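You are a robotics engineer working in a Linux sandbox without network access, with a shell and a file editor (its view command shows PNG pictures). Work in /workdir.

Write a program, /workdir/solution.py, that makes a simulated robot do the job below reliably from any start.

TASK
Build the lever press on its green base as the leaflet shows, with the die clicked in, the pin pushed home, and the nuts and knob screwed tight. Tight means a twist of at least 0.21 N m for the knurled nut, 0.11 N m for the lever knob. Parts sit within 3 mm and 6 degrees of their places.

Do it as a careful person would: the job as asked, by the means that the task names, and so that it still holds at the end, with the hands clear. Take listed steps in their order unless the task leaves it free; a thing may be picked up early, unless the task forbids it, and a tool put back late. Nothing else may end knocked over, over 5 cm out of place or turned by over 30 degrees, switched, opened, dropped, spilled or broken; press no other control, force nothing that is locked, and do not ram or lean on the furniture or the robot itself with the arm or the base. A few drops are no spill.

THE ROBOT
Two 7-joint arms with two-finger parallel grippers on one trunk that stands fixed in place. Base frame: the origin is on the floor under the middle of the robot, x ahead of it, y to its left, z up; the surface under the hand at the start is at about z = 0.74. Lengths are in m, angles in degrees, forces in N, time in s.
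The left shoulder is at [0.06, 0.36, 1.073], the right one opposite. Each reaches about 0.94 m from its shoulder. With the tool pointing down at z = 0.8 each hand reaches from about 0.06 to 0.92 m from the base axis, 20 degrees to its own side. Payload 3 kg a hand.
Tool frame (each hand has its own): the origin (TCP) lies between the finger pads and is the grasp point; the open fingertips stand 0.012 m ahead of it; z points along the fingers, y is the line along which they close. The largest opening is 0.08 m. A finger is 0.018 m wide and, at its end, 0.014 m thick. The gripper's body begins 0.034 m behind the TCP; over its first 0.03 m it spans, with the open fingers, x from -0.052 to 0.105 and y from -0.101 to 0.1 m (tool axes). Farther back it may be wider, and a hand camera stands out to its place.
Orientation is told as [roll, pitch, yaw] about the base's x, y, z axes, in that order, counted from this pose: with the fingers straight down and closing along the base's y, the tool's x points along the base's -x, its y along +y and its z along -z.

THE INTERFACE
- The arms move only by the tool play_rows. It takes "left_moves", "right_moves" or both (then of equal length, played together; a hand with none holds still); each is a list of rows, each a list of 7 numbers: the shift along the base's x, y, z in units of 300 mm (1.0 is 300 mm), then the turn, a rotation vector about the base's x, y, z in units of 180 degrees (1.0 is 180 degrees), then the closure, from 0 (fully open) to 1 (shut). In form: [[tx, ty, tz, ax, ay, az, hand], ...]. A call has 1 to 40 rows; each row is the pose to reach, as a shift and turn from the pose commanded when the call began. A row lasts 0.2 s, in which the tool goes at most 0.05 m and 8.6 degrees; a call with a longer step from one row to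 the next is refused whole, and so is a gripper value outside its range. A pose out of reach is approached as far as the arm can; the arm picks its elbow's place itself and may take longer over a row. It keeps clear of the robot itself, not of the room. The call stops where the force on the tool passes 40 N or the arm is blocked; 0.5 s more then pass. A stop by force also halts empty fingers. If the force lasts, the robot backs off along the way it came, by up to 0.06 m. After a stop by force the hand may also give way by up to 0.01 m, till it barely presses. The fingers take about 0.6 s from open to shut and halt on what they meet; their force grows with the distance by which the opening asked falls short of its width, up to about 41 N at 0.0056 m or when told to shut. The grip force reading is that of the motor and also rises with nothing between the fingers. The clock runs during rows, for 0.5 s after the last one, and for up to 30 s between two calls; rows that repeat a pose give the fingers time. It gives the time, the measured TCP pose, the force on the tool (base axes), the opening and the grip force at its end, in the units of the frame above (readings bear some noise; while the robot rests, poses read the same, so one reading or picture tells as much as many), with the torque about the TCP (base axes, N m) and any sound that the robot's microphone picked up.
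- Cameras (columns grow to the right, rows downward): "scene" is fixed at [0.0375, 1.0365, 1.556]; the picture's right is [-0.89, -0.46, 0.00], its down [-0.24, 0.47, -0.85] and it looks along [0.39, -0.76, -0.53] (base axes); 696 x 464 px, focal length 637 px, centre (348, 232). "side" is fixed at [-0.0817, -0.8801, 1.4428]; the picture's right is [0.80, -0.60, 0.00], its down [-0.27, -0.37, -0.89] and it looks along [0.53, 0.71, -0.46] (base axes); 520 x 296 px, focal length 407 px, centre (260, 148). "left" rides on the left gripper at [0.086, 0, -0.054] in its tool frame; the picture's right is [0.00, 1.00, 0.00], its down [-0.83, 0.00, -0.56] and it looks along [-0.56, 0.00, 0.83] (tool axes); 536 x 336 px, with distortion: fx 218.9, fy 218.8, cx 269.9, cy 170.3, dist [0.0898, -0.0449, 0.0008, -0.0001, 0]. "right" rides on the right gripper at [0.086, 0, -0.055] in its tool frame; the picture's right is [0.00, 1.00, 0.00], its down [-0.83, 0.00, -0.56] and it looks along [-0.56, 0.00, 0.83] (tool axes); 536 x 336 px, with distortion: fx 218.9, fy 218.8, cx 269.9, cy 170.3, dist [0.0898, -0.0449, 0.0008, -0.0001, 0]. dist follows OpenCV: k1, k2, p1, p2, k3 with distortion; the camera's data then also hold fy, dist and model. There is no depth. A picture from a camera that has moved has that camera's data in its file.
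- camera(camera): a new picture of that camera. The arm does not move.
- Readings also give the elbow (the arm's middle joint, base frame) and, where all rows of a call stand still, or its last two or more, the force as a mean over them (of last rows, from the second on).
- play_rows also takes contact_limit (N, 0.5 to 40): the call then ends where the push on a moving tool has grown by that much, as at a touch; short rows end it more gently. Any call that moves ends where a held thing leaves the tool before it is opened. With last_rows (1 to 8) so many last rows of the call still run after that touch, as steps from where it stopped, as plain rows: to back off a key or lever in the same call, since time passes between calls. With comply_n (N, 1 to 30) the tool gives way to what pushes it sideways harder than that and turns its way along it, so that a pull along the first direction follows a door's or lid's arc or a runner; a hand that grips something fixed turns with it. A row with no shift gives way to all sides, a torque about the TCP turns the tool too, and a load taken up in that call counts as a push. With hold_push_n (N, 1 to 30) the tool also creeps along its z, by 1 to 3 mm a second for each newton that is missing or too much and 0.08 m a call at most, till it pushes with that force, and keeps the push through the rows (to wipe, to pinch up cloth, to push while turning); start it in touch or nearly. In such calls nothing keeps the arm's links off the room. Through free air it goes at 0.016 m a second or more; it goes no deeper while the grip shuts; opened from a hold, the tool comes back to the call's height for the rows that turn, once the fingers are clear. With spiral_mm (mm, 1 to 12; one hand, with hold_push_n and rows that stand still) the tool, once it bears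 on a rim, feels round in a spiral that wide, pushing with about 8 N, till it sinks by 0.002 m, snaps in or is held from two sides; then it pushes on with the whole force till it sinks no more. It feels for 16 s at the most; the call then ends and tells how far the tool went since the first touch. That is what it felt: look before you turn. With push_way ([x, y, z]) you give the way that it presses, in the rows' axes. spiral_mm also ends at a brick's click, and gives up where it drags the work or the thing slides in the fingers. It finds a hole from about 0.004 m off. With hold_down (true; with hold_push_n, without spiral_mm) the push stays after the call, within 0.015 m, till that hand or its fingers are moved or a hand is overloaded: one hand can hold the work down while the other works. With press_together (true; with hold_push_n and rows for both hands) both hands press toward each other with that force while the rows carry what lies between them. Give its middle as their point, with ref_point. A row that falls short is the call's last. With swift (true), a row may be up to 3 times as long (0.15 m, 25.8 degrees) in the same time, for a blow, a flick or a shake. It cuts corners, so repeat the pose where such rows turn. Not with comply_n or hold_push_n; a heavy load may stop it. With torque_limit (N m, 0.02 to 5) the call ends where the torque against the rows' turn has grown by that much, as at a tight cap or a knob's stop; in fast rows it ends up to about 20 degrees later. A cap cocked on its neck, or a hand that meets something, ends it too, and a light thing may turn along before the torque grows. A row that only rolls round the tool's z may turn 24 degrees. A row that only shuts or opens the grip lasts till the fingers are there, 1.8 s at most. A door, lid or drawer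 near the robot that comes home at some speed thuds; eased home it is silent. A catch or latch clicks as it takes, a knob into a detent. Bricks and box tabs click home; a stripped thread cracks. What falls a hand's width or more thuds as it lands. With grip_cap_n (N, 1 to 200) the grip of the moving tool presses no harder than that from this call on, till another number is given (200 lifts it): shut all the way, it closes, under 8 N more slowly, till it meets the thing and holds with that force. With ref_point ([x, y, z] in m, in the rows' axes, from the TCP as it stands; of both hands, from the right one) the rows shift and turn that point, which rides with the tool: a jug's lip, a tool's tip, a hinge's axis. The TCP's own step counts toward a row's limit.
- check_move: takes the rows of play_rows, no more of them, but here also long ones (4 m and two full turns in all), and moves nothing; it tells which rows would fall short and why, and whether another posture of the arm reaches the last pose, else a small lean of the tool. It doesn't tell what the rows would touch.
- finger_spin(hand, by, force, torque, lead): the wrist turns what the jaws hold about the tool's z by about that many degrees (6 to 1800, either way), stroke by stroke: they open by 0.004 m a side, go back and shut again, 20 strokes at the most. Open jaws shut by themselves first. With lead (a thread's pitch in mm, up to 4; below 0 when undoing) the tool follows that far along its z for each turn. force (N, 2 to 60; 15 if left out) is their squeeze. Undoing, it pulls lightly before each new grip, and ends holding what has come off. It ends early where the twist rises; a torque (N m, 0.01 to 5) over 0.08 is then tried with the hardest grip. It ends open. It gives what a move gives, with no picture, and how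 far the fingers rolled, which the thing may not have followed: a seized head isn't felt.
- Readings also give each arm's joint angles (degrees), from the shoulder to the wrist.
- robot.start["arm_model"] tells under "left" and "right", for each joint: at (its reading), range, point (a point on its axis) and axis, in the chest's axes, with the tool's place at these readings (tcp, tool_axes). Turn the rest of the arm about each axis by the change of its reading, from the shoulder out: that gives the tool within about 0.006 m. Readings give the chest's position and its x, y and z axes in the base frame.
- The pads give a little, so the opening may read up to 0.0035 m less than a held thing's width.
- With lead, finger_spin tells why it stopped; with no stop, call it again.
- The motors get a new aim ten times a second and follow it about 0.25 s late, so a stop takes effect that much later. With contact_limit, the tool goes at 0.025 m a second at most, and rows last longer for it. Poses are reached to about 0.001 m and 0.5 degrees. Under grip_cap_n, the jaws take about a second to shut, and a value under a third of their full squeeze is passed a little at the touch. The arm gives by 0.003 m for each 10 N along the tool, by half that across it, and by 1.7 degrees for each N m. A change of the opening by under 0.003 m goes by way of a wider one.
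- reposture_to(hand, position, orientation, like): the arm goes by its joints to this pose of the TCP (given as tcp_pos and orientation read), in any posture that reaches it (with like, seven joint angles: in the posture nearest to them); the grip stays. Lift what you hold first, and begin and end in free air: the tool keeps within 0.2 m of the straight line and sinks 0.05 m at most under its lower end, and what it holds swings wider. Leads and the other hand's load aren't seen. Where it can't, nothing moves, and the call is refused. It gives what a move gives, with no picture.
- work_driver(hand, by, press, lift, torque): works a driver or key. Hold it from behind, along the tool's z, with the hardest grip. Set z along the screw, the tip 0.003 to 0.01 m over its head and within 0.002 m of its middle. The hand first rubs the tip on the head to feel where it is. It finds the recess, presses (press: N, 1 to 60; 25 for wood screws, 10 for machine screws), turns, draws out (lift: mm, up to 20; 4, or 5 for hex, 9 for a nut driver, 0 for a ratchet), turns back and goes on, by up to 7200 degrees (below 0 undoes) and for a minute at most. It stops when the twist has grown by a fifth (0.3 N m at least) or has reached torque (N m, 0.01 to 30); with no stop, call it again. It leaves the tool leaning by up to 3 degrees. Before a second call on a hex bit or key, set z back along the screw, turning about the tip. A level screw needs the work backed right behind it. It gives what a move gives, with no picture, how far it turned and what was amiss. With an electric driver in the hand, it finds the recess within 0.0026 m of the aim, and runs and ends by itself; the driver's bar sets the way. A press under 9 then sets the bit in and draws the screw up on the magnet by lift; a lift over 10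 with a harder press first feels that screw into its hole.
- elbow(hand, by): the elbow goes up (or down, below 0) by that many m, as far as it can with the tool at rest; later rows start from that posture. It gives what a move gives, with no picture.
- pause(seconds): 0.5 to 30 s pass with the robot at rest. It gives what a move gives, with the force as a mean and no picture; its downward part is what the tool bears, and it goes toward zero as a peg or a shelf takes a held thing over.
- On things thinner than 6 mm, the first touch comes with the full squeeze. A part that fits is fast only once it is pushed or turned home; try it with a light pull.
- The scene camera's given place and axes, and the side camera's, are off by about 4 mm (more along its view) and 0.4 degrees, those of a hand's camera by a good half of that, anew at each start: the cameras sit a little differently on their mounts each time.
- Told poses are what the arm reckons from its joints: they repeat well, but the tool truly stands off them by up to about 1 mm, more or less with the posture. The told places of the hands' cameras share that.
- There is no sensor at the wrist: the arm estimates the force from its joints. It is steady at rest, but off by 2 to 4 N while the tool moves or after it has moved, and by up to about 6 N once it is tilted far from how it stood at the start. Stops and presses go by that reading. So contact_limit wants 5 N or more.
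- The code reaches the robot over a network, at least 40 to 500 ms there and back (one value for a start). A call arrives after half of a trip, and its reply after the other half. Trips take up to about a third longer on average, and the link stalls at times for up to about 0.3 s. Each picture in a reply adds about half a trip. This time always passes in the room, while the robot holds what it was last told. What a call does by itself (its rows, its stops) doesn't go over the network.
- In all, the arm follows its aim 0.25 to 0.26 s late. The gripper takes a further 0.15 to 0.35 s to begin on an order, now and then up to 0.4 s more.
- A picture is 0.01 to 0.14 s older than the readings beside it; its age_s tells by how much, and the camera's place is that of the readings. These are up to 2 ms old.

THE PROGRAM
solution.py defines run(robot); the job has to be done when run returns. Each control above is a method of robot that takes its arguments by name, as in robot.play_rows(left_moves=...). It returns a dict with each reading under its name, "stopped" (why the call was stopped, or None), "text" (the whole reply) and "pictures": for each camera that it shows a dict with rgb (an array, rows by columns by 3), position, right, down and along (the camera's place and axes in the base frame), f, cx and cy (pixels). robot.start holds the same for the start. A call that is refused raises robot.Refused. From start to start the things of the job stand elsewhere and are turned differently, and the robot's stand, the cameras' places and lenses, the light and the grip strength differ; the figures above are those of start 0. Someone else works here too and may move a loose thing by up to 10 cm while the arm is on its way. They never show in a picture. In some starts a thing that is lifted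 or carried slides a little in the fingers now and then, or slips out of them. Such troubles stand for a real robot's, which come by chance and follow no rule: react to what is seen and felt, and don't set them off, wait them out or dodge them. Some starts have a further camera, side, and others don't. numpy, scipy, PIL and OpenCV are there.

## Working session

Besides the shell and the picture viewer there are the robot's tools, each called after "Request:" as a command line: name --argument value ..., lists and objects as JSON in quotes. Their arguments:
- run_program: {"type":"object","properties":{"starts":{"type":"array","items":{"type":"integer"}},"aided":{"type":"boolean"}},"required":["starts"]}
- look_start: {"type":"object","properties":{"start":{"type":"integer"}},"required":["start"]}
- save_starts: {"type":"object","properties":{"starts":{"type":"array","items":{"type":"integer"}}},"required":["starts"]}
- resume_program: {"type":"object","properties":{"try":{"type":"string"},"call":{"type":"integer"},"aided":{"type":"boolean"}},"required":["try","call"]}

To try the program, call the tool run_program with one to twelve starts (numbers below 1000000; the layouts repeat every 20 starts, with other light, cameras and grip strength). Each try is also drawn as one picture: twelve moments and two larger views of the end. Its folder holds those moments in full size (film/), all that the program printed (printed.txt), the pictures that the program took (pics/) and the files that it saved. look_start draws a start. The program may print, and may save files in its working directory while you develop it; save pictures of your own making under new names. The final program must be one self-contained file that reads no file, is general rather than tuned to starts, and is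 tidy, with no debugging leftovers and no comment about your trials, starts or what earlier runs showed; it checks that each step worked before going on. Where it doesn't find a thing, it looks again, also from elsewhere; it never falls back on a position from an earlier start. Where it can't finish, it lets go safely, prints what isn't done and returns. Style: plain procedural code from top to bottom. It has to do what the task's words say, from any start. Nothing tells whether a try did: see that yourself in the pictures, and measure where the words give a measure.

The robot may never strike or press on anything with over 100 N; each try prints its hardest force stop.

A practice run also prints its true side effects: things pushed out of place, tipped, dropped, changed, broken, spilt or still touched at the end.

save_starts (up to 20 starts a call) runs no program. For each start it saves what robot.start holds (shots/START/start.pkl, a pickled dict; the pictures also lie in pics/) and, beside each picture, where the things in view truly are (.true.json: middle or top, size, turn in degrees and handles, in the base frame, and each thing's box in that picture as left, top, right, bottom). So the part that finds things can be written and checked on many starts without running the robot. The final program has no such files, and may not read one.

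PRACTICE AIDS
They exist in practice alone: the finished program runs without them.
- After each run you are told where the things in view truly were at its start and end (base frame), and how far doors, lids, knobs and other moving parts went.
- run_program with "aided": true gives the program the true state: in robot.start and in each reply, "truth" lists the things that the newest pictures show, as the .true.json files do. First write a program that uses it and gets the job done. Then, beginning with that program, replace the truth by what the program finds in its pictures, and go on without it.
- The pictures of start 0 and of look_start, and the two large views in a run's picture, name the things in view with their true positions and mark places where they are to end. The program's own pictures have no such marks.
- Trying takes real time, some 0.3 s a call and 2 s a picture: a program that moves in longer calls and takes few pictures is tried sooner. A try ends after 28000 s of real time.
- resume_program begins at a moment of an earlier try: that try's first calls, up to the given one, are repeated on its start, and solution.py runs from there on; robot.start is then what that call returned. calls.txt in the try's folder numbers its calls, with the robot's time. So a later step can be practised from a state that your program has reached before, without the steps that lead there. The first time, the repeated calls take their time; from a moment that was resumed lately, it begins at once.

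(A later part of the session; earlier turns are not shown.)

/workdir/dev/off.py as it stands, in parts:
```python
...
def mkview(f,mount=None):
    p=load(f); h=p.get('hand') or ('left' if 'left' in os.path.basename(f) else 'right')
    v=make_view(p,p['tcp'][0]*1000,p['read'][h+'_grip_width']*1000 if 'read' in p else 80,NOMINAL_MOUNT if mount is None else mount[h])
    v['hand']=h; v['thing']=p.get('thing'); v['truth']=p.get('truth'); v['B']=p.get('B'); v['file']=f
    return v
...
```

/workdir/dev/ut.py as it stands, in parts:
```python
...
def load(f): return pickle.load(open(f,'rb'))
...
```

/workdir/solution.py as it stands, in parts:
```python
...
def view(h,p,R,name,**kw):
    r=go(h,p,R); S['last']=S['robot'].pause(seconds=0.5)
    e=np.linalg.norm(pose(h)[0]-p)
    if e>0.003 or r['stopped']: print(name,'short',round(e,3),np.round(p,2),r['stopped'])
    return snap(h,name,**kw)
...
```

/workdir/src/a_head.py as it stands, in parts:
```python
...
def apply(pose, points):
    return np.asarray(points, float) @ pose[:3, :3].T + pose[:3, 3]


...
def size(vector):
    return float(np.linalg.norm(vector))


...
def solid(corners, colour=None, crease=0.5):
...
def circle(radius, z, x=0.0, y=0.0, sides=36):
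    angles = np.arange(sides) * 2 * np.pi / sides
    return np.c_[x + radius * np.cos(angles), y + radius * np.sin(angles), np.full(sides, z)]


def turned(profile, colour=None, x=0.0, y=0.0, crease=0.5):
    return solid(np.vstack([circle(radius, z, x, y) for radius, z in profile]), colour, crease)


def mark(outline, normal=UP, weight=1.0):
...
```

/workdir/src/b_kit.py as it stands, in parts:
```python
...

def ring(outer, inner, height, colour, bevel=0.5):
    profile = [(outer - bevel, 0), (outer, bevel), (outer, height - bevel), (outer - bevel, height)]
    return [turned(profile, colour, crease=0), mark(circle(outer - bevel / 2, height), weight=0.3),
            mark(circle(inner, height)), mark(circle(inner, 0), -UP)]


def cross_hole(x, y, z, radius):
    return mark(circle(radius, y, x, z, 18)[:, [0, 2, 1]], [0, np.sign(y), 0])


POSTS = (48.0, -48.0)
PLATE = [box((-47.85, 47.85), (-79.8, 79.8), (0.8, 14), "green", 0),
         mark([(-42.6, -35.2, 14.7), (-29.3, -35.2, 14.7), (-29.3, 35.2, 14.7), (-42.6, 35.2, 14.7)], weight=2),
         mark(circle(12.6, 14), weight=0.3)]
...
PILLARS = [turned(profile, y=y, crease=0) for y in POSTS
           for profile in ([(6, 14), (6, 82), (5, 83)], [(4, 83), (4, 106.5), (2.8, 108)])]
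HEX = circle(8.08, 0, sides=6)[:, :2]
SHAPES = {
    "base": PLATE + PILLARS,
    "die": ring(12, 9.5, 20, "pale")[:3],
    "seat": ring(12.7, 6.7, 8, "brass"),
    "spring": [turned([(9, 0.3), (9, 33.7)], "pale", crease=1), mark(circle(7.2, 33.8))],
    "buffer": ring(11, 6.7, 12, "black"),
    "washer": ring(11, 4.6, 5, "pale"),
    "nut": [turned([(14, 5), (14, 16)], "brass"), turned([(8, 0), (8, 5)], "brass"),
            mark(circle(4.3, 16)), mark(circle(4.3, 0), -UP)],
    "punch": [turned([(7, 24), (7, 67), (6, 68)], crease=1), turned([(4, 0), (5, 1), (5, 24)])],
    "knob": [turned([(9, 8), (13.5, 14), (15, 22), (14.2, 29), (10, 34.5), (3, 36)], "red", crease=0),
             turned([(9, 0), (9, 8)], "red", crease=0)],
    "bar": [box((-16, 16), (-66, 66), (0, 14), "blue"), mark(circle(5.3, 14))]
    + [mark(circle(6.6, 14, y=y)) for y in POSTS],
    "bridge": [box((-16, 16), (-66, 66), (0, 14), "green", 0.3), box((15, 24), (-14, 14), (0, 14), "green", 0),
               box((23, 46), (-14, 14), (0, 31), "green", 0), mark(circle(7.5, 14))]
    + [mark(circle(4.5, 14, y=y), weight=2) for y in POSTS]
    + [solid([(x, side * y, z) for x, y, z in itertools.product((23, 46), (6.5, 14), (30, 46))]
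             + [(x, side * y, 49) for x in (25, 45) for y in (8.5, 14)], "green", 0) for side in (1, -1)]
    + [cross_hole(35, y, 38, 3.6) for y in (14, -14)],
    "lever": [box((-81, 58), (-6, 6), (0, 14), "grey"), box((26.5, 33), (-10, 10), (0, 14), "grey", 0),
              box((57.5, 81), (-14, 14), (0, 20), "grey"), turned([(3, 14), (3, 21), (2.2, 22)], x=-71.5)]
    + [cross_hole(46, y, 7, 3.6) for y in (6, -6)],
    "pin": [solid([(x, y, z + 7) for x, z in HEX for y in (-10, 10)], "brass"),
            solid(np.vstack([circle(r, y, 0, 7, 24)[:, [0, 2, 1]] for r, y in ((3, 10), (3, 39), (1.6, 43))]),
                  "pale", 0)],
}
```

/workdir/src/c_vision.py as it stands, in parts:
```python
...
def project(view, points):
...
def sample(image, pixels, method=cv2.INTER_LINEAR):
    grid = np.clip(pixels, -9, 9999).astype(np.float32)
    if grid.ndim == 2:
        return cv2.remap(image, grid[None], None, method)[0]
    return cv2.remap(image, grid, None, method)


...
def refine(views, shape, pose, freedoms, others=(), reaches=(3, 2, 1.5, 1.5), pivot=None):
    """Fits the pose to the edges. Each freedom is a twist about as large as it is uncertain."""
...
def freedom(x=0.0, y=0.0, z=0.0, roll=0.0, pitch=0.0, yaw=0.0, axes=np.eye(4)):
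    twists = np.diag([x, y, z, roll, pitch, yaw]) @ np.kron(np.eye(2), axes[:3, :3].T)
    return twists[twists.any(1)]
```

```bash
cd /workdir; python3 - <<'E'
s=open('src/b_kit.py').read()
a=s.index('def ring('); b=s.index('def cross_hole')
s=s[:a]+'''def ring(outer, inner, foot, top, colour):
    profile = [(outer - 0.4, foot), (outer, foot + 0.4), (outer, top - 0.4), (outer - 0.4, top)]
    return [turned(profile, colour, crease=0), mark(circle(outer - 0.2, top), weight=0.3),
            mark(circle(inner, top)), mark(circle(inner, foot), -UP)]


'''+s[b:]
a=s.index('HEX = ')
s=s[:a]+'''SHAPES = {
    "base": PLATE + PILLARS,
    "die": ring(12, 9.05, 0.3, 20, "pale")[:3],
    "seat": ring(12.7, 7, -0.5, 8, "brass"),
    "spring": [turned([(9, 1.5), (9, 32.6)], "wire", crease=1), mark(circle(7.2, 32.6))],
    "buffer": ring(11, 6.55, 1.2, 12, "black"),
    "washer": ring(10.85, 4.6, -0.3, 5, "pale"),
    "nut": [turned([(13.45, 5), (13.45, 16)], "brass"), turned([(8, 0), (8, 5)]),
            mark(circle(4.9, 16)), mark(circle(4.9, 0), -UP)],
    "punch": [turned([(7, 24), (7, 66.4), (5.55, 68)], crease=1), turned([(4, 0), (5, 1), (5, 24)]),
              dict(mark(circle(5, 68), weight=0), colour="pale")],
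    "knob": [turned([(11.5, 8), (14.5, 14), (15, 22), (14.2, 28), (8.7, 34.5), (3, 36)], "red", crease=0),
             turned([(8.3, 0), (8.3, 8)], crease=0)],
    "bar": [box((-16, 16), (-66, 66), (0.6, 14), "blue"), mark(circle(5.45, 14))]
    + [mark(circle(6.6, 14, y=y)) for y in POSTS],
    "bridge": [box((-15.9, 15.9), (-66, 66), (0.5, 14), "green", 0.3), box((15, 23), (-14, 14), (0.5, 14), crease=0),
               box((22.1, 45.9), (-13.9, 13.9), (0.5, 31.6), crease=0), mark(circle(7.5, 14))]
    + [mark(circle(4.5, 14, y=y), weight=2) for y in POSTS]
    + [solid([(x, side * y, z) for x, y, z in itertools.product((22.1, 45.9), (6.5, 13.9), (30, 46.5))]
             + [(x, side * y, 49.5) for x in (24, 45) for y in (8.5, 13.9)], crease=0) for side in (1, -1)]
    + [cross_hole(34, y, 38.6, 3.6) for y in (13.9, -13.9)],
    "lever": [box((-81.1, 58), (-6.1, 6.1), (0.5, 14), "pale"), box((26.3, 32.4), (-9.9, 9.9), (0.5, 14), crease=0),
              box((57.8, 80.9), (-13.9, 13.9), (0.5, 20)), turned([(2.9, 14), (2.9, 19), (2.1, 20)], x=-72)]
    + [cross_hole(45, y, 7, 3.6) for y in (6.1, -6.1)],
    "pin": [solid(np.vstack([circle(8, y, 0, 7, 6)[:, [0, 2, 1]] for y in (-9.8, 9.8)]), "brass"),
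            solid(np.vstack([circle(r, y, 0, 7, 24)[:, [0, 2, 1]] for r, y in ((2.3, 9.8), (2.3, 39), (1.6, 42.4))]),
                  "wire", 0)],
}


'''
open('src/b_kit.py','w').write(s)
E
cat > src/e_find.py <<'E'
# ---------------------------------------------------------------- finding things

def tints(rgb, wood):
    """Lightness, redness and blueness of colours against the bench's wood."""
    ratio = np.log((rgb + 8) / (wood + 8))
    return ratio.mean(-1), ratio[..., 0] - ratio[..., 1], ratio[..., 2] - ratio[..., :2].mean(-1)


def wood_round(view, shape, pose, bench):
    corners = apply(pose, np.vstack([piece["corners"] for piece in shape if "corners" in piece]))
    middle = corners.mean(0)
    pixels = project(view, circle(np.linalg.norm((corners - middle)[:, :2], axis=1).max() + 16, bench, *middle[:2]))
    colours = sample(view["rgb"], pixels)[sample(view["mask"], pixels) > 0.99]
    if len(colours) < 4:
        return None
    warmth = colours[:, 0] / (colours[:, 2] + 8)
    return np.median(colours[warmth >= np.median(warmth)], axis=0)


E
cat > /tmp/n.py <<'E'
exec(open('/workdir/dev/off.py').read())
C=load('dev/cal.pkl'); F=load('dev/partfits.pkl'); st={}; sc={}
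for d in sorted(glob.glob('runs/005_*')):
    V=[mkview(f,{h:C[d,h][0] for h in HANDS}) for f in glob.glob(d+'/sur*.pkl')]
    for k,L in F.items():
        for f,p,*_ in L:
            if os.path.dirname(f)!=d: continue
            near=sorted([v for v in V if sample(v['mask'],project(v,p[None,:3,3]+[0,0,10]))[0]>0.9],key=lambda v:size(v['pose'][:3,3]-p[:3,3]))[:3]
            sc.setdefault(k,[]).append(refine(near,SHAPES[k],p,freedom(2,2))[1])
            for v in near+[mkview(f,{h:C[d,h][0] for h in HANDS})]:
                wood=wood_round(v,SHAPES[k],p,740)
                for pc in SHAPES[k]:
                    if pc.get('colour') and wood is not None:
                        P=pc['edges'][:,:3]; P=P.mean(0)+0.8*(P-P.mean(0)); px=project(v,apply(p,P)); px=px[sample(v['mask'],px)>.99]
                        if len(px)>5: st.setdefault((k,pc['colour']),[]).append(np.median(tints(sample(v['rgb'],px),wood),1))
for k,L in st.items(): print(k,*[np.percentile(np.array(L)[:,i],[0,10,50,90,100]) for i in range(3)],'edge',np.percentile(sc[k[0]],[0,50]))
E
python3 /tmp/n.py
```

```text
('bar', 'blue') [-0.54 -0.43 -0.34 -0.05  0.33] [-0.65 -0.59 -0.53 -0.38 -0.25] [0.56 0.85 1.14 1.21 1.28] edge [0.91 0.95]
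('bridge', 'green') [-0.56 -0.44 -0.37 -0.27 -0.1 ] [-0.7  -0.67 -0.61 -0.49 -0.45] [0.45 0.54 0.56 0.59 0.61] edge [0.73 0.79]
('buffer', 'black') [-1.48 -1.22 -1.06 -0.9  -0.62] [-0.26 -0.24 -0.2  -0.1   0.06] [0.11 0.37 0.48 0.58 0.63] edge [0.68 0.89]
('die', 'pale') [-0.28 -0.03  0.25  0.39  0.43] [-0.25 -0.24 -0.21 -0.11  0.04] [0.27 0.33 0.48 0.55 0.56] edge [0.69 0.8 ]
('knob', 'red') [-0.57 -0.46 -0.36 -0.31 -0.2 ] [0.58 0.61 0.73 0.83 0.87] [-0.11 -0.05 -0.01  0.02  0.08] edge [0.84 0.87]
('lever', 'pale') [-0.39 -0.33 -0.2  -0.09  0.4 ] [-0.29 -0.27 -0.25 -0.21 -0.14] [0.46 0.52 0.56 0.59 0.62] edge [0.69 0.74]
('nut', 'brass') [-0.78 -0.48 -0.31  0.15  0.6 ] [-0.32 -0.04  0.01  0.05  0.19] [-0.81 -0.66 -0.57 -0.41  0.24] edge [0.65 0.81]
('pin', 'brass') [-0.84 -0.69 -0.5  -0.22 -0.08] [-0.06  0.01  0.06  0.12  0.17] [-0.82 -0.68 -0.58 -0.51 -0.  ] edge [0.63 0.68]
('pin', 'wire') [-0.26 -0.07  0.15  0.37  0.44] [-0.28 -0.24 -0.21 -0.16 -0.07] [0.28 0.44 0.51 0.57 0.64] edge [0.63 0.68]
('punch', 'pale') [-0.04  0.1   0.43  1.13  1.32] [-0.34 -0.32 -0.27 -0.23 -0.2 ] [0.46 0.48 0.56 0.67 0.73] edge [0.47 0.55]
('seat', 'brass') [-0.82 -0.65 -0.44  0.14  0.58] [-0.23 -0.05  0.01  0.05  0.18] [-0.76 -0.66 -0.55 -0.42  0.4 ] edge [0.67 0.79]
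('spring', 'wire') [-0.46 -0.3  -0.12  0.13  0.28] [-0.28 -0.25 -0.21 -0.16 -0.05] [0.27 0.4  0.49 0.53 0.59] edge [0.58 0.67]
('washer', 'pale') [-0.07  0.1   0.25  0.6   0.98] [-0.32 -0.27 -0.24 -0.22 -0.18] [0.42 0.47 0.53 0.58 0.64] edge [0.72 0.8 ]
```

```bash
cd /workdir && ls && ls src dev && wc -l src/*.py
```

```text
dev
pics
runs
shots
solution.py
src
start0
v
dev:
ba.py
cal.pkl
calall.py
dims.py
ex_lib.py
off.py
partfits.pkl
show.py
ut.py

src:
a_head.py
b_kit.py
c_vision.py
d_calib.py
e_find.py
  118 src/a_head.py
   57 src/b_kit.py
  162 src/c_vision.py
   47 src/d_calib.py
   19 src/e_find.py
  403 total
```

```bash
cd /workdir && cat src/a_head.py src/b_kit.py
```

```text
"""Builds the lever press. Lengths are in mm and angles in degrees; a pose is a 4 x 4 matrix."""
import itertools

import cv2
import numpy as np
from scipy.optimize import least_squares
from scipy.spatial import ConvexHull
from scipy.spatial.transform import Rotation

HANDS = ("left", "right")
SIDE = {"left": 1, "right": -1}
OTHER = {"left": "right", "right": "left"}
UP = np.array([0.0, 0.0, 1.0])


# ---------------------------------------------------------------- poses

def frame(x=0.0, y=0.0, z=0.0, yaw=0.0, pitch=0.0, roll=0.0):
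    pose = np.eye(4)
    pose[:3, :3] = Rotation.from_euler("xyz", [roll, pitch, yaw], degrees=True).as_matrix()
    pose[:3, 3] = x, y, z
    return pose


FINGERS_DOWN = frame(pitch=180)
inv = np.linalg.inv


def tool_at(point, yaw=0.0, pitch=0.0, roll=0.0):
    return frame(*point, yaw, pitch, roll) @ FINGERS_DOWN


def apply(pose, points):
    return np.asarray(points, float) @ pose[:3, :3].T + pose[:3, 3]


def shifted(pose, by):
    pose = pose.copy()
    pose[:3, 3] += by
    return pose


def twisted(pose, twist, pivot=None):
    """The pose after a turn (twist[3:]) about the pivot and a shift (twist[:3])."""
    pivot = pose[:3, 3] if pivot is None else pivot
    step = np.eye(4)
    step[:3, :3] = Rotation.from_rotvec(twist[3:], degrees=True).as_matrix()
    step[:3, 3] = pivot - step[:3, :3] @ pivot + twist[:3]
    return step @ pose


def twist_between(start, goal):
    turn = Rotation.from_matrix(goal[:3, :3] @ start[:3, :3].T).as_rotvec(degrees=True)
    return np.r_[goal[:3, 3] - start[:3, 3], turn]


def size(vector):
    return float(np.linalg.norm(vector))


def yaw_of(pose):
    return float(np.degrees(np.arctan2(-pose[0, 1], pose[1, 1])))


def tilt_of(pose):
    return float(np.degrees(np.arccos(np.clip(pose[2, 2], -1, 1))))


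def wrapped(angle):
    return (angle + 180) % 360 - 180


# ---------------------------------------------------------------- shapes
# A shape is a list of convex solids and of marks on their faces. Each carries short pieces of its
# edges as rows: middle (3), extent (3), the normals of the faces on both sides (3 + 3), sharpness.

def edge_pieces(a, b, normal_a, normal_b, sharp):
    count = max(1, round(size(b - a) / 2.0))
    return [np.r_[a + (b - a) * (k + 0.5) / count, (b - a) / count, normal_a, normal_b, sharp]
            for k in range(count)]


def solid(corners, colour=None, crease=0.5):
    corners = np.asarray(corners, float)
    hull = ConvexHull(corners)
    normals = hull.equations[:, :3]
    pieces = []
    for face, neighbours in enumerate(hull.neighbors):
        for k, other in enumerate(neighbours):
            bend = normals[face] @ normals[other]
            if other > face and bend < 0.99999:
                a, b = corners[np.delete(hull.simplices[face], k)]
                pieces += edge_pieces(a, b, normals[face], normals[other], crease * (bend < 0.8))
    return {"edges": np.array(pieces), "planes": np.unique(hull.equations.round(6), axis=0),
            "corners": corners[hull.vertices], "colour": colour}


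def box(xs, ys, zs, colour=None, crease=0.5):
    return solid(list(itertools.product(xs, ys, zs)), colour, crease)


def circle(radius, z, x=0.0, y=0.0, sides=36):
    angles = np.arange(sides) * 2 * np.pi / sides
    return np.c_[x + radius * np.cos(angles), y + radius * np.sin(angles), np.full(sides, z)]


def turned(profile, colour=None, x=0.0, y=0.0, crease=0.5):
    return solid(np.vstack([circle(radius, z, x, y) for radius, z in profile]), colour, crease)


def mark(outline, normal=UP, weight=1.0):
    outline = np.asarray(outline, float)
    pieces = []
    for a, b in zip(outline, np.roll(outline, -1, axis=0)):
        pieces += edge_pieces(a, b, normal, normal, weight)
    return {"edges": np.array(pieces)}


# ---------------------------------------------------------------- the hand and the kit

NOMINAL_MOUNT = frame(86, 0, -55, pitch=-34.23) @ frame(yaw=90)
FINGER = [box((-8.8, 8.8), (0, 15.3), (-6, 9.3)),
          solid([(x, y, z) for x in (-9.5, 9.5) for y, z in ((9.5, -6), (16.5, -6), (19, -23), (27, -23))]),
          box((-10.5, 10.5), (12, 27), (-45, -23))]
FINGER_LINES = [((8.8, 9.65, -5), (8.8, 9.65, 8.3)), ((8.8, 2, 9.4), (8.8, 9, 9.4)),
                ((-7, 8.3, -6), (7, 8.3, -6)), ((8.8, 14.65, -5), (8.8, 14.65, 7.5))]


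def ring(outer, inner, foot, top, colour):
    profile = [(outer - 0.4, foot), (outer, foot + 0.4), (outer, top - 0.4), (outer - 0.4, top)]
    return [turned(profile, colour, crease=0), mark(circle(outer - 0.2, top), weight=0.3),
            mark(circle(inner, top)), mark(circle(inner, foot), -UP)]


def cross_hole(x, y, z, radius):
    return mark(circle(radius, y, x, z, 18)[:, [0, 2, 1]], [0, np.sign(y), 0])


POSTS = (48.0, -48.0)
PLATE = [box((-47.85, 47.85), (-79.8, 79.8), (0.8, 14), "green", 0),
         mark([(-42.6, -35.2, 14.7), (-29.3, -35.2, 14.7), (-29.3, 35.2, 14.7), (-42.6, 35.2, 14.7)], weight=2),
         mark(circle(12.6, 14), weight=0.3)]
PLATE += [mark(circle(4.3, 15.4, x, y, 14), weight=0.5) for x in (38, -38) for y in (70, -70)]
PILLARS = [turned(profile, y=y, crease=0) for y in POSTS
           for profile in ([(6, 14), (6, 82), (5, 83)], [(4, 83), (4, 106.5), (2.8, 108)])]
SHAPES = {
    "base": PLATE + PILLARS,
    "die": ring(12, 9.05, 0.3, 20, "pale")[:3],
    "seat": ring(12.7, 7, -0.5, 8, "brass"),
    "spring": [turned([(9, 1.5), (9, 32.6)], "wire", crease=1), mark(circle(7.2, 32.6))],
    "buffer": ring(11, 6.55, 1.2, 12, "black"),
    "washer": ring(10.85, 4.6, -0.3, 5, "pale"),
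    "nut": [turned([(13.45, 5), (13.45, 16)], "brass"), turned([(8, 0), (8, 5)]),
            mark(circle(4.9, 16)), mark(circle(4.9, 0), -UP)],
    "punch": [turned([(7, 24), (7, 66.4), (5.55, 68)], crease=1), turned([(4, 0), (5, 1), (5, 24)]),
              dict(mark(circle(5, 68), weight=0), colour="pale")],
    "knob": [turned([(11.5, 8), (14.5, 14), (15, 22), (14.2, 28), (8.7, 34.5), (3, 36)], "red", crease=0),
             turned([(8.3, 0), (8.3, 8)], crease=0)],
    "bar": [box((-16, 16), (-66, 66), (0.6, 14), "blue"), mark(circle(5.45, 14))]
    + [mark(circle(6.6, 14, y=y)) for y in POSTS],
    "bridge": [box((-15.9, 15.9), (-66, 66), (0.5, 14), "green", 0.3), box((15, 23), (-14, 14), (0.5, 14), crease=0),
               box((22.1, 45.9), (-13.9, 13.9), (0.5, 31.6), crease=0), mark(circle(7.5, 14))]
    + [mark(circle(4.5, 14, y=y), weight=2) for y in POSTS]
    + [solid([(x, side * y, z) for x, y, z in itertools.product((22.1, 45.9), (6.5, 13.9), (30, 46.5))]
             + [(x, side * y, 49.5) for x in (24, 45) for y in (8.5, 13.9)], crease=0) for side in (1, -1)]
    + [cross_hole(34, y, 38.6, 3.6) for y in (13.9, -13.9)],
    "lever": [box((-81.1, 58), (-6.1, 6.1), (0.5, 14), "pale"), box((26.3, 32.4), (-9.9, 9.9), (0.5, 14), crease=0),
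              box((57.8, 80.9), (-13.9, 13.9), (0.5, 20)), turned([(2.9, 14), (2.9, 19), (2.1, 20)], x=-72)]
    + [cross_hole(45, y, 7, 3.6) for y in (6.1, -6.1)],
    "pin": [solid(np.vstack([circle(8, y, 0, 7, 6)[:, [0, 2, 1]] for y in (-9.8, 9.8)]), "brass"),
            solid(np.vstack([circle(r, y, 0, 7, 24)[:, [0, 2, 1]] for r, y in ((2.3, 9.8), (2.3, 39), (1.6, 42.4))]),
                  "wire", 0)],
}
```

```bash
cd /workdir && cat src/c_vision.py src/d_calib.py src/e_find.py; cat dev/off.py dev/ex_lib.py dev/calall.py
```

```text
# ---------------------------------------------------------------- pictures

def project(view, points):
    local = (np.asarray(points, float) - view["pose"][:3, 3]) @ view["pose"][:3, :3]
    depth = np.maximum(local[..., 2], 1e-3)
    x, y = local[..., 0] / depth, local[..., 1] / depth
    k1, k2, p1, p2, k3 = view["dist"]
    r2 = np.minimum(x * x + y * y, 2.5)
    radial = 1 + r2 * (k1 + r2 * (k2 + r2 * k3)) + 2 * np.clip(p1 * y + p2 * x, -0.1, 0.1)
    return np.stack([x * radial + p2 * r2, y * radial + p1 * r2], -1) * view["focal"] + view["centre"]


def finger_mask(view, opening):
    """1 where the picture shows the room, 0 on the fingers and along its border."""
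    mask = np.zeros(view["rgb"].shape[:2], np.uint8)
    mask[1:-1, 1:-1] = 1
    for side, piece in itertools.product((1, -1), FINGER):
        corners = apply(view["tool"], (piece["corners"] + [0, opening / 2, 0]) * [1, side, 1])
        cv2.fillConvexPoly(mask, cv2.convexHull(project(view, corners).round().astype(np.int32)), 0)
    return cv2.erode(mask, np.ones((5, 5), np.uint8)).astype(np.float32)


def make_view(picture, tcp, opening, mount):
    """A hand camera's picture with its pose and its edge map."""
    axes = np.column_stack([picture["right"], picture["down"], picture["along"]])
    tool = frame(*tcp)
    tool[:3, :3] = Rotation.from_matrix(axes).as_matrix() @ NOMINAL_MOUNT[:3, :3].T
    rgb = cv2.GaussianBlur(np.asarray(picture["rgb"], np.float32), (0, 0), 0.6)
    tones = cv2.transform(rgb, np.array([[0.33, 0.34, 0.33], [1.2, -1.2, 0], [-0.7, -0.7, 1.4]]))
    light = cv2.GaussianBlur(tones[..., 0], (0, 0), 6) + 25
    gx = cv2.Scharr(tones, -1, 1, 0) / 32 / light[..., None]
    gy = cv2.Scharr(tones, -1, 0, 1) / 32 / light[..., None]
    xx, yy, xy = (gx * gx).sum(2), (gy * gy).sum(2), (gx * gy).sum(2)
    floor = max(0.03 ** 2, 3 * float(np.median(xx + yy)))
    view = {"tool": tool, "pose": tool @ mount, "rgb": rgb, "tones": tones, "light": light,
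            "slopes": np.dstack([xx - yy, 2 * xy]) / (xx + yy + floor)[..., None],
            "focal": np.array([picture["f"], picture.get("fy", picture["f"])]),
            "centre": np.array([picture["cx"], picture["cy"]]) - 0.5,
            "dist": picture.get("dist", np.zeros(5)), "opening": opening}
    view["mask"] = finger_mask(view, opening)
    return view


def sample(image, pixels, method=cv2.INTER_LINEAR):
    grid = np.clip(pixels, -9, 9999).astype(np.float32)
    if grid.ndim == 2:
        return cv2.remap(image, grid[None], None, method)[0]
    return cv2.remap(image, grid, None, method)


def hidden(shape, points, eye):
    """Which points the shape's solids hide from the eye (all in the shape's frame)."""
    rays = eye - points
    rays /= np.linalg.norm(rays, axis=1, keepdims=True)
    covered = np.zeros(len(points), bool)
    for piece in shape:
        if "planes" in piece:
            height = points @ piece["planes"][:, :3].T + piece["planes"][:, 3] + 0.05
            rate = rays @ piece["planes"][:, :3].T + 1e-12
            enter = np.where(rate < 0, -height / rate, 0).max(1)
            leave = np.where(rate > 0, -height / rate, 1e9).min(1)
            covered |= np.maximum(enter, 0) < leave
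    return covered


def outline(view, shape, pose, others=()):
    """The edges of a shape that a view shows: points, their normals in the picture, weights."""
    eye = apply(inv(pose), view["pose"][:3, 3])
    edges = np.vstack([piece["edges"] for piece in shape])
    sight = eye - edges[:, :3]
    front_a, front_b = (sight * edges[:, 6:9]).sum(1) > 0, (sight * edges[:, 9:12]).sum(1) > 0
    weights = np.where(front_a != front_b, 1.0, edges[:, 12] * front_a)
    edges, weights = edges[weights > 0], weights[weights > 0]
    points = apply(pose, edges[:, :3])
    keep = ~hidden(shape, edges[:, :3], eye)
    for other, place in others:
        keep &= ~hidden(other, apply(inv(place), points), apply(inv(place), view["pose"][:3, 3]))
    pixels = project(view, points)
    along = (project(view, points + 0.01 * edges[:, 3:6] @ pose[:3, :3].T) - pixels) * 100
    length = np.linalg.norm(along, axis=1) + 1e-9
    keep &= sample(view["mask"], pixels) > 0.99
    return points[keep], (along[:, ::-1] * [1, -1] / length[:, None])[keep], (weights * length)[keep]


def agreement(view, pixels, normals):
    """How well the picture's edges run as expected at these pixels, from -1 to 1."""
    doubled = np.c_[normals[:, 0] ** 2 - normals[:, 1] ** 2, 2 * normals[:, 0] * normals[:, 1]]
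    return (sample(view["slopes"], pixels) * doubled).sum(-1)


def edge_offsets(view, pixels, normals, reach):
    """How far along its normal each pixel lies from the likeliest edge, and that edge's strength."""
    steps = np.arange(-reach - 0.75, reach + 0.76, 0.25)
    lines = pixels[:, None] + steps[:, None] * normals[:, None]
    beside = normals[:, None, ::-1] * [0.8, -0.8]
    profile = sum(sample(view["tones"], lines + k * beside, cv2.INTER_CUBIC) for k in (-1, 0, 1)) / 3
    slope = np.linalg.norm(profile[:, 4:] - profile[:, :-4], axis=2)
    slope /= sample(view["light"], pixels)[:, None] + 1
    before, here, after, steps = slope[:, :-2], slope[:, 1:-1], slope[:, 2:], steps[3:-3]
    merit = here * (here >= before) * (here > after) * np.exp(-0.7 * (steps / reach) ** 2)
    best = np.arange(len(pixels)), merit.argmax(1)
    bend = np.minimum(before[best] - 2 * here[best] + after[best], -1e-9)
    offsets = steps[best[1]] + np.clip(0.125 * (before[best] - after[best]) / bend, -0.2, 0.2)
    return offsets, (merit[best] > 0) * here[best] ** 2 / (here[best] ** 2 + 0.05 ** 2)


def shift_grid(reach, step, axes=((1, 0, 0), (0, 1, 0))):
    ticks = np.arange(-reach, reach + 1e-6, step)
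    grid = np.array(list(itertools.product(ticks, repeat=len(axes))))
    return grid[np.linalg.norm(grid, axis=1) <= reach * 1.05] @ np.array(axes, float)


def search(views, shape, poses, shifts=np.zeros((1, 3)), others=()):
    """The best of the poses, each tried with all shifts, and its edge score."""
    best = poses[0], -1.0
    for pose in poses:
        total, weight = np.zeros(len(shifts)), 10.0
        for view in views:
            points, normals, weights = outline(view, shape, pose, others)
            if len(points):
                pixels = project(view, points)
                rates = np.stack([project(view, points + axis) - pixels for axis in np.eye(3)])
                total += agreement(view, pixels + np.tensordot(shifts, rates, 1), normals) @ weights
                weight += weights.sum()
        if total.max() / weight > best[1]:
            best = shifted(pose, shifts[total.argmax()]), total.max() / weight
    return best


def refine(views, shape, pose, freedoms, others=(), reaches=(3, 2, 1.5, 1.5), pivot=None):
    """Fits the pose to the edges. Each freedom is a twist about as large as it is uncertain."""
    start, freedoms = pose, np.asarray(freedoms, float)
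    pivot = pose[:3, 3] if pivot is None else pivot
    amounts = np.zeros(len(freedoms))
    for reach in reaches:
        rows = []
        for view in views:
            points, normals, weights = outline(view, shape, pose, others)
            if len(points):
                pixels = project(view, points)
                offsets, strength = edge_offsets(view, pixels, normals, reach)
                moves = [f[:3] + np.cross(np.radians(f[3:]), points - pivot) for f in freedoms]
                rates = [((project(view, points + m / 100) - pixels) * normals).sum(1) * 100 for m in moves]
                rows.append(np.column_stack(rates + [offsets, weights * strength]))
        if not rows:
            break
        rows = np.vstack(rows)
        rates, offsets, step = rows[:, :-2], rows[:, -2], np.zeros(len(freedoms))
        for scale in (reach, reach / 2, reach / 3, reach / 3):
            trust = rows[:, -1] / (1 + ((offsets - rates @ step) / scale) ** 2) ** 2
            step = np.linalg.solve((rates.T * trust) @ rates + np.eye(len(step)),
                                   (rates.T * trust) @ offsets - amounts)
        amounts += step
        pose = twisted(start, amounts @ freedoms, pivot)
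    return search(views, shape, [pose], others=others)


def freedom(x=0.0, y=0.0, z=0.0, roll=0.0, pitch=0.0, yaw=0.0, axes=np.eye(4)):
    twists = np.diag([x, y, z, roll, pitch, yaw]) @ np.kron(np.eye(2), axes[:3, :3].T)
    return twists[twists.any(1)]


# ---------------------------------------------------------------- calibration

def finger_marks(opening):
    lines = [(np.array(line) + [0, opening / 2, 0]) * [1, side, 1] for line in FINGER_LINES for side in (1, -1)]
    return [mark(line, [1, 0, 0], 0.5) for line in lines]


def mount_from_fingers(views):
    """The camera's place on the hand, told by where its pictures show the fingers."""
    marks = finger_marks(views[0]["opening"])
    views = [dict(view, pose=NOMINAL_MOUNT, mask=np.ones_like(view["mask"])) for view in views]
    pose = search(views, marks, [np.eye(4)], shift_grid(7, 0.7, np.eye(3)))[0]
    pose = refine(views, marks, pose, freedom(3, 3, 3, yaw=0.5, axes=NOMINAL_MOUNT))[0]
    return inv(pose) @ NOMINAL_MOUNT


def calibrate(views, mount, base):
    """Fits the camera's place on the hand and the base's pose to the fingers and the base in the views."""
    marks = finger_marks(views[0]["opening"])

    def unpack(x):
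        return twisted(mount, x[:6]), twisted(base, np.r_[x[6:9], 0, 0, x[9]]), x[10:].reshape(-1, 3)

    def scenes(x):
        camera, place, sags = unpack(x)
        for view, sag in zip(views, sags):
            yield dict(view, pose=camera, mask=np.ones_like(view["mask"])), marks, ()
            yield dict(view, pose=inv(place) @ shifted(view["tool"], sag) @ camera), PLATE, [(PILLARS, np.eye(4))]

    def residuals(x):
        errors = [((project(view, points) - pixels) * normals).sum(1) * weights
                  for (view, _, _), (points, pixels, normals, weights) in zip(scenes(x), found)]
        return np.concatenate(errors + [twist_between(NOMINAL_MOUNT, unpack(x)[0]) * np.repeat([0.03, 0.5], 3),
                                        x[10:] * 0.3])

    x = np.zeros(10 + 3 * len(views))
    for reach in (3, 2, 1.5):
        found = []
        for view, shape, others in scenes(x):
            points, normals, weights = outline(view, shape, np.eye(4), others)
            pixels = project(view, points)
            offsets, strength = edge_offsets(view, pixels, normals, reach)
            found.append((points, pixels + normals * offsets[:, None], normals, 0.07 * np.sqrt(weights * strength)))
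        x = least_squares(residuals, x, loss="cauchy", f_scale=0.035 * reach, max_nfev=8).x
    return unpack(x)[:2]


# ---------------------------------------------------------------- finding things

def tints(rgb, wood):
    """Lightness, redness and blueness of colours against the bench's wood."""
    ratio = np.log((rgb + 8) / (wood + 8))
    return ratio.mean(-1), ratio[..., 0] - ratio[..., 1], ratio[..., 2] - ratio[..., :2].mean(-1)


def wood_round(view, shape, pose, bench):
    corners = apply(pose, np.vstack([piece["corners"] for piece in shape if "corners" in piece]))
    middle = corners.mean(0)
    pixels = project(view, circle(np.linalg.norm((corners - middle)[:, :2], axis=1).max() + 16, bench, *middle[:2]))
    colours = sample(view["rgb"], pixels)[sample(view["mask"], pixels) > 0.99]
    if len(colours) < 4:
        return None
    warmth = colours[:, 0] / (colours[:, 2] + 8)
    return np.median(colours[warmth >= np.median(warmth)], axis=0)


import os; os.environ['OMP_NUM_THREADS']='1'; os.environ['OPENBLAS_NUM_THREADS']='1'
import sys,glob,pickle,time
sys.path.insert(0,'/workdir/dev')
from ut import load,save,grid
for f in sorted(glob.glob('/workdir/src/*.py')): exec(compile(open(f).read(),f,'exec'))
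np.set_printoptions(precision=2,suppress=True,linewidth=170)
def mkview(f,mount=None):
    p=load(f); h=p.get('hand') or ('left' if 'left' in os.path.basename(f) else 'right')
    v=make_view(p,p['tcp'][0]*1000,p['read'][h+'_grip_width']*1000 if 'read' in p else 80,NOMINAL_MOUNT if mount is None else mount[h])
    v['hand']=h; v['thing']=p.get('thing'); v['truth']=p.get('truth'); v['B']=p.get('B'); v['file']=f
    return v
def overlay(v,items,k=4,pad=10,wh=None,others=(),gain=True):
    uv=np.vstack([project(v,outline(v,s,p,others)[0]) if not isinstance(s,np.ndarray) else project(v,s) for s,p in items])
    if len(uv)==0: return np.zeros((10,10,3),np.uint8)
    lo=(uv.min(0)-pad).astype(int); hi=(uv.max(0)+pad).astype(int)
    if wh: lo=((lo+hi)/2-np.array(wh)/2).astype(int); hi=lo+wh
    g=min(2,230/np.percentile(v['rgb'][max(lo[1],0):hi[1],max(lo[0],0):hi[0]],98)) if gain else 1
    M=np.array([[k,0,(0.5-lo[0])*k-0.5],[0,k,(0.5-lo[1])*k-0.5]],float)
    im=np.clip(cv2.warpAffine(v['rgb']*np.float32(g),M,tuple(((hi-lo)*k).astype(int)),flags=cv2.INTER_CUBIC),0,255).astype(np.uint8)
    for q in np.round((uv-lo+0.5)*k-1).astype(int): cv2.rectangle(im,tuple(q),tuple(q+1),(255,0,255),-1)
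    return np.ascontiguousarray(im[::-1,::-1])
def rectify(v,pose,xs,ys,res):
    x,y=np.meshgrid(np.arange(xs[0],xs[1],res),np.arange(ys[1],ys[0],-res))
    px=project(v,apply(pose,np.stack([x,y,0*x],-1)))
    return sample(v['rgb'],px,cv2.INTER_CUBIC),sample(v['mask'],px)
def ruled(im,xs,ys,res,step=5):
    im=np.clip(im*min(2.2,240/np.percentile(im,98)),0,255).astype(np.uint8).copy()
    for x in range(int(np.ceil(xs[0]/step))*step,int(xs[1]),step):
        for y in range(int(np.ceil(ys[0]/step))*step,int(ys[1]),step):
            cv2.circle(im,(round((x-xs[0])/res),round((ys[1]-y)/res)),1 if x%10==0 and y%10==0 else 0,(0,255,255),-1)
        if x%10==0: cv2.putText(im,str(x),(round((x-xs[0])/res)-8,10),0,0.35,(255,255,255),1)
    for y in range(int(np.ceil(ys[0]/10))*10,int(ys[1]),10): cv2.putText(im,str(y),(0,round((ys[1]-y)/res)+4),0,0.35,(255,255,255),1)
    return im
def truepose(t):
    k=t['name'].split()[-1]; c=np.array(t['centre'])*1000; z=t['foot_top_z'][0]*1000
    if k=='bar': return frame(c[0],c[1],z,t['yaw']+90)
    if k=='bridge': return frame(c[0],c[1],z,t['yaw']+90)@frame(x=-15)
    if k=='lever': return frame(c[0],c[1],z,t['yaw']+90)
    if k=='pin': return frame(c[0],c[1],z,t['yaw']+90)@frame(y=-16.5)
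    return frame(c[0],c[1],z)
import numpy as np, cv2, pickle, json
from scipy.spatial.transform import Rotation as Rot
R0=np.diag([-1.,1.,-1.])
S={}
def rpy(r=0,p=0,y=0): return Rot.from_euler('xyz',[r,p,y],degrees=True).as_matrix()@R0
def init(robot):
    S['robot']=robot; S['last']=robot.start; S['n']=0
def pose(h):
    r=S['last']; return np.array(r[h+'_tcp_pos']), rpy(*r[h+'_orientation'])
def go(h,p,R,g=0,step=0.045,**kw):
    p0,Rc=pose(h)
    d=np.array(p)-p0; w=Rot.from_matrix(R@Rc.T).as_rotvec(degrees=True)
    n=int(max(np.linalg.norm(d)/step,np.linalg.norm(w)/8))+1
    rows=[list(d*k/n/0.3)+list(w*k/n/180)+[g] for k in range(1,n+1)]
    r=S['robot'].play_rows(**{h+'_moves':rows},**kw)
    S['last']=r
    return r
def snap(h,name):
    r=S['robot'].camera(camera=h)
    p=r['pictures'][h]
    p['tcp']=pose(h) if h in('left','right') else None
    p['truth']=r.get('truth')
    pickle.dump(p,open(name+'.pkl','wb'))
    return r
def campose(c,R):
    return np.array(c)-R@np.array([0.086,0,-0.054])
exec(open('/workdir/dev/off.py').read())
from multiprocessing import Pool
def job(a):
    d,h=a
    V=[mkview(f) for f in sorted(glob.glob(f'{d}/base_{h}*.pkl')+glob.glob(f'{d}/high_{h}.pkl'))]
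    B=load(d+'/sur_left0.pkl')['B']*1000
    t=time.time()
    m0=mount_from_fingers(V[:3])
    for v in V: v['pose']=v['tool']@m0
    b,s=search(V[:3],SHAPES['base'],[frame(*B)],shift_grid(30,1.5))
    b,s=refine(V,SHAPES['base'],b,freedom(3,3,3,yaw=2))
    m,b2=calibrate(V,m0,b)
    return d,h,m0,m,b,b2,s,time.time()-t
R=Pool(2).map(job,[(d,h) for d in sorted(glob.glob('runs/005_*')) for h in HANDS])
C={}; A=[]
for d,h,m0,m,b,b2,s,t in R:
    C[d,h]=m,b2; A.append(np.r_[twist_between(NOMINAL_MOUNT,m0),twist_between(NOMINAL_MOUNT,m),b[2,3],b2[2,3]])
    print(d[14:],h[0],A[-1][6:12],b2[:3,3],round(yaw_of(b2),2),round(s,2),round(t))
print(np.mean(A,0),np.std(A,0),sep='\n')
pickle.dump(C,open('dev/cal.pkl','wb'))
```

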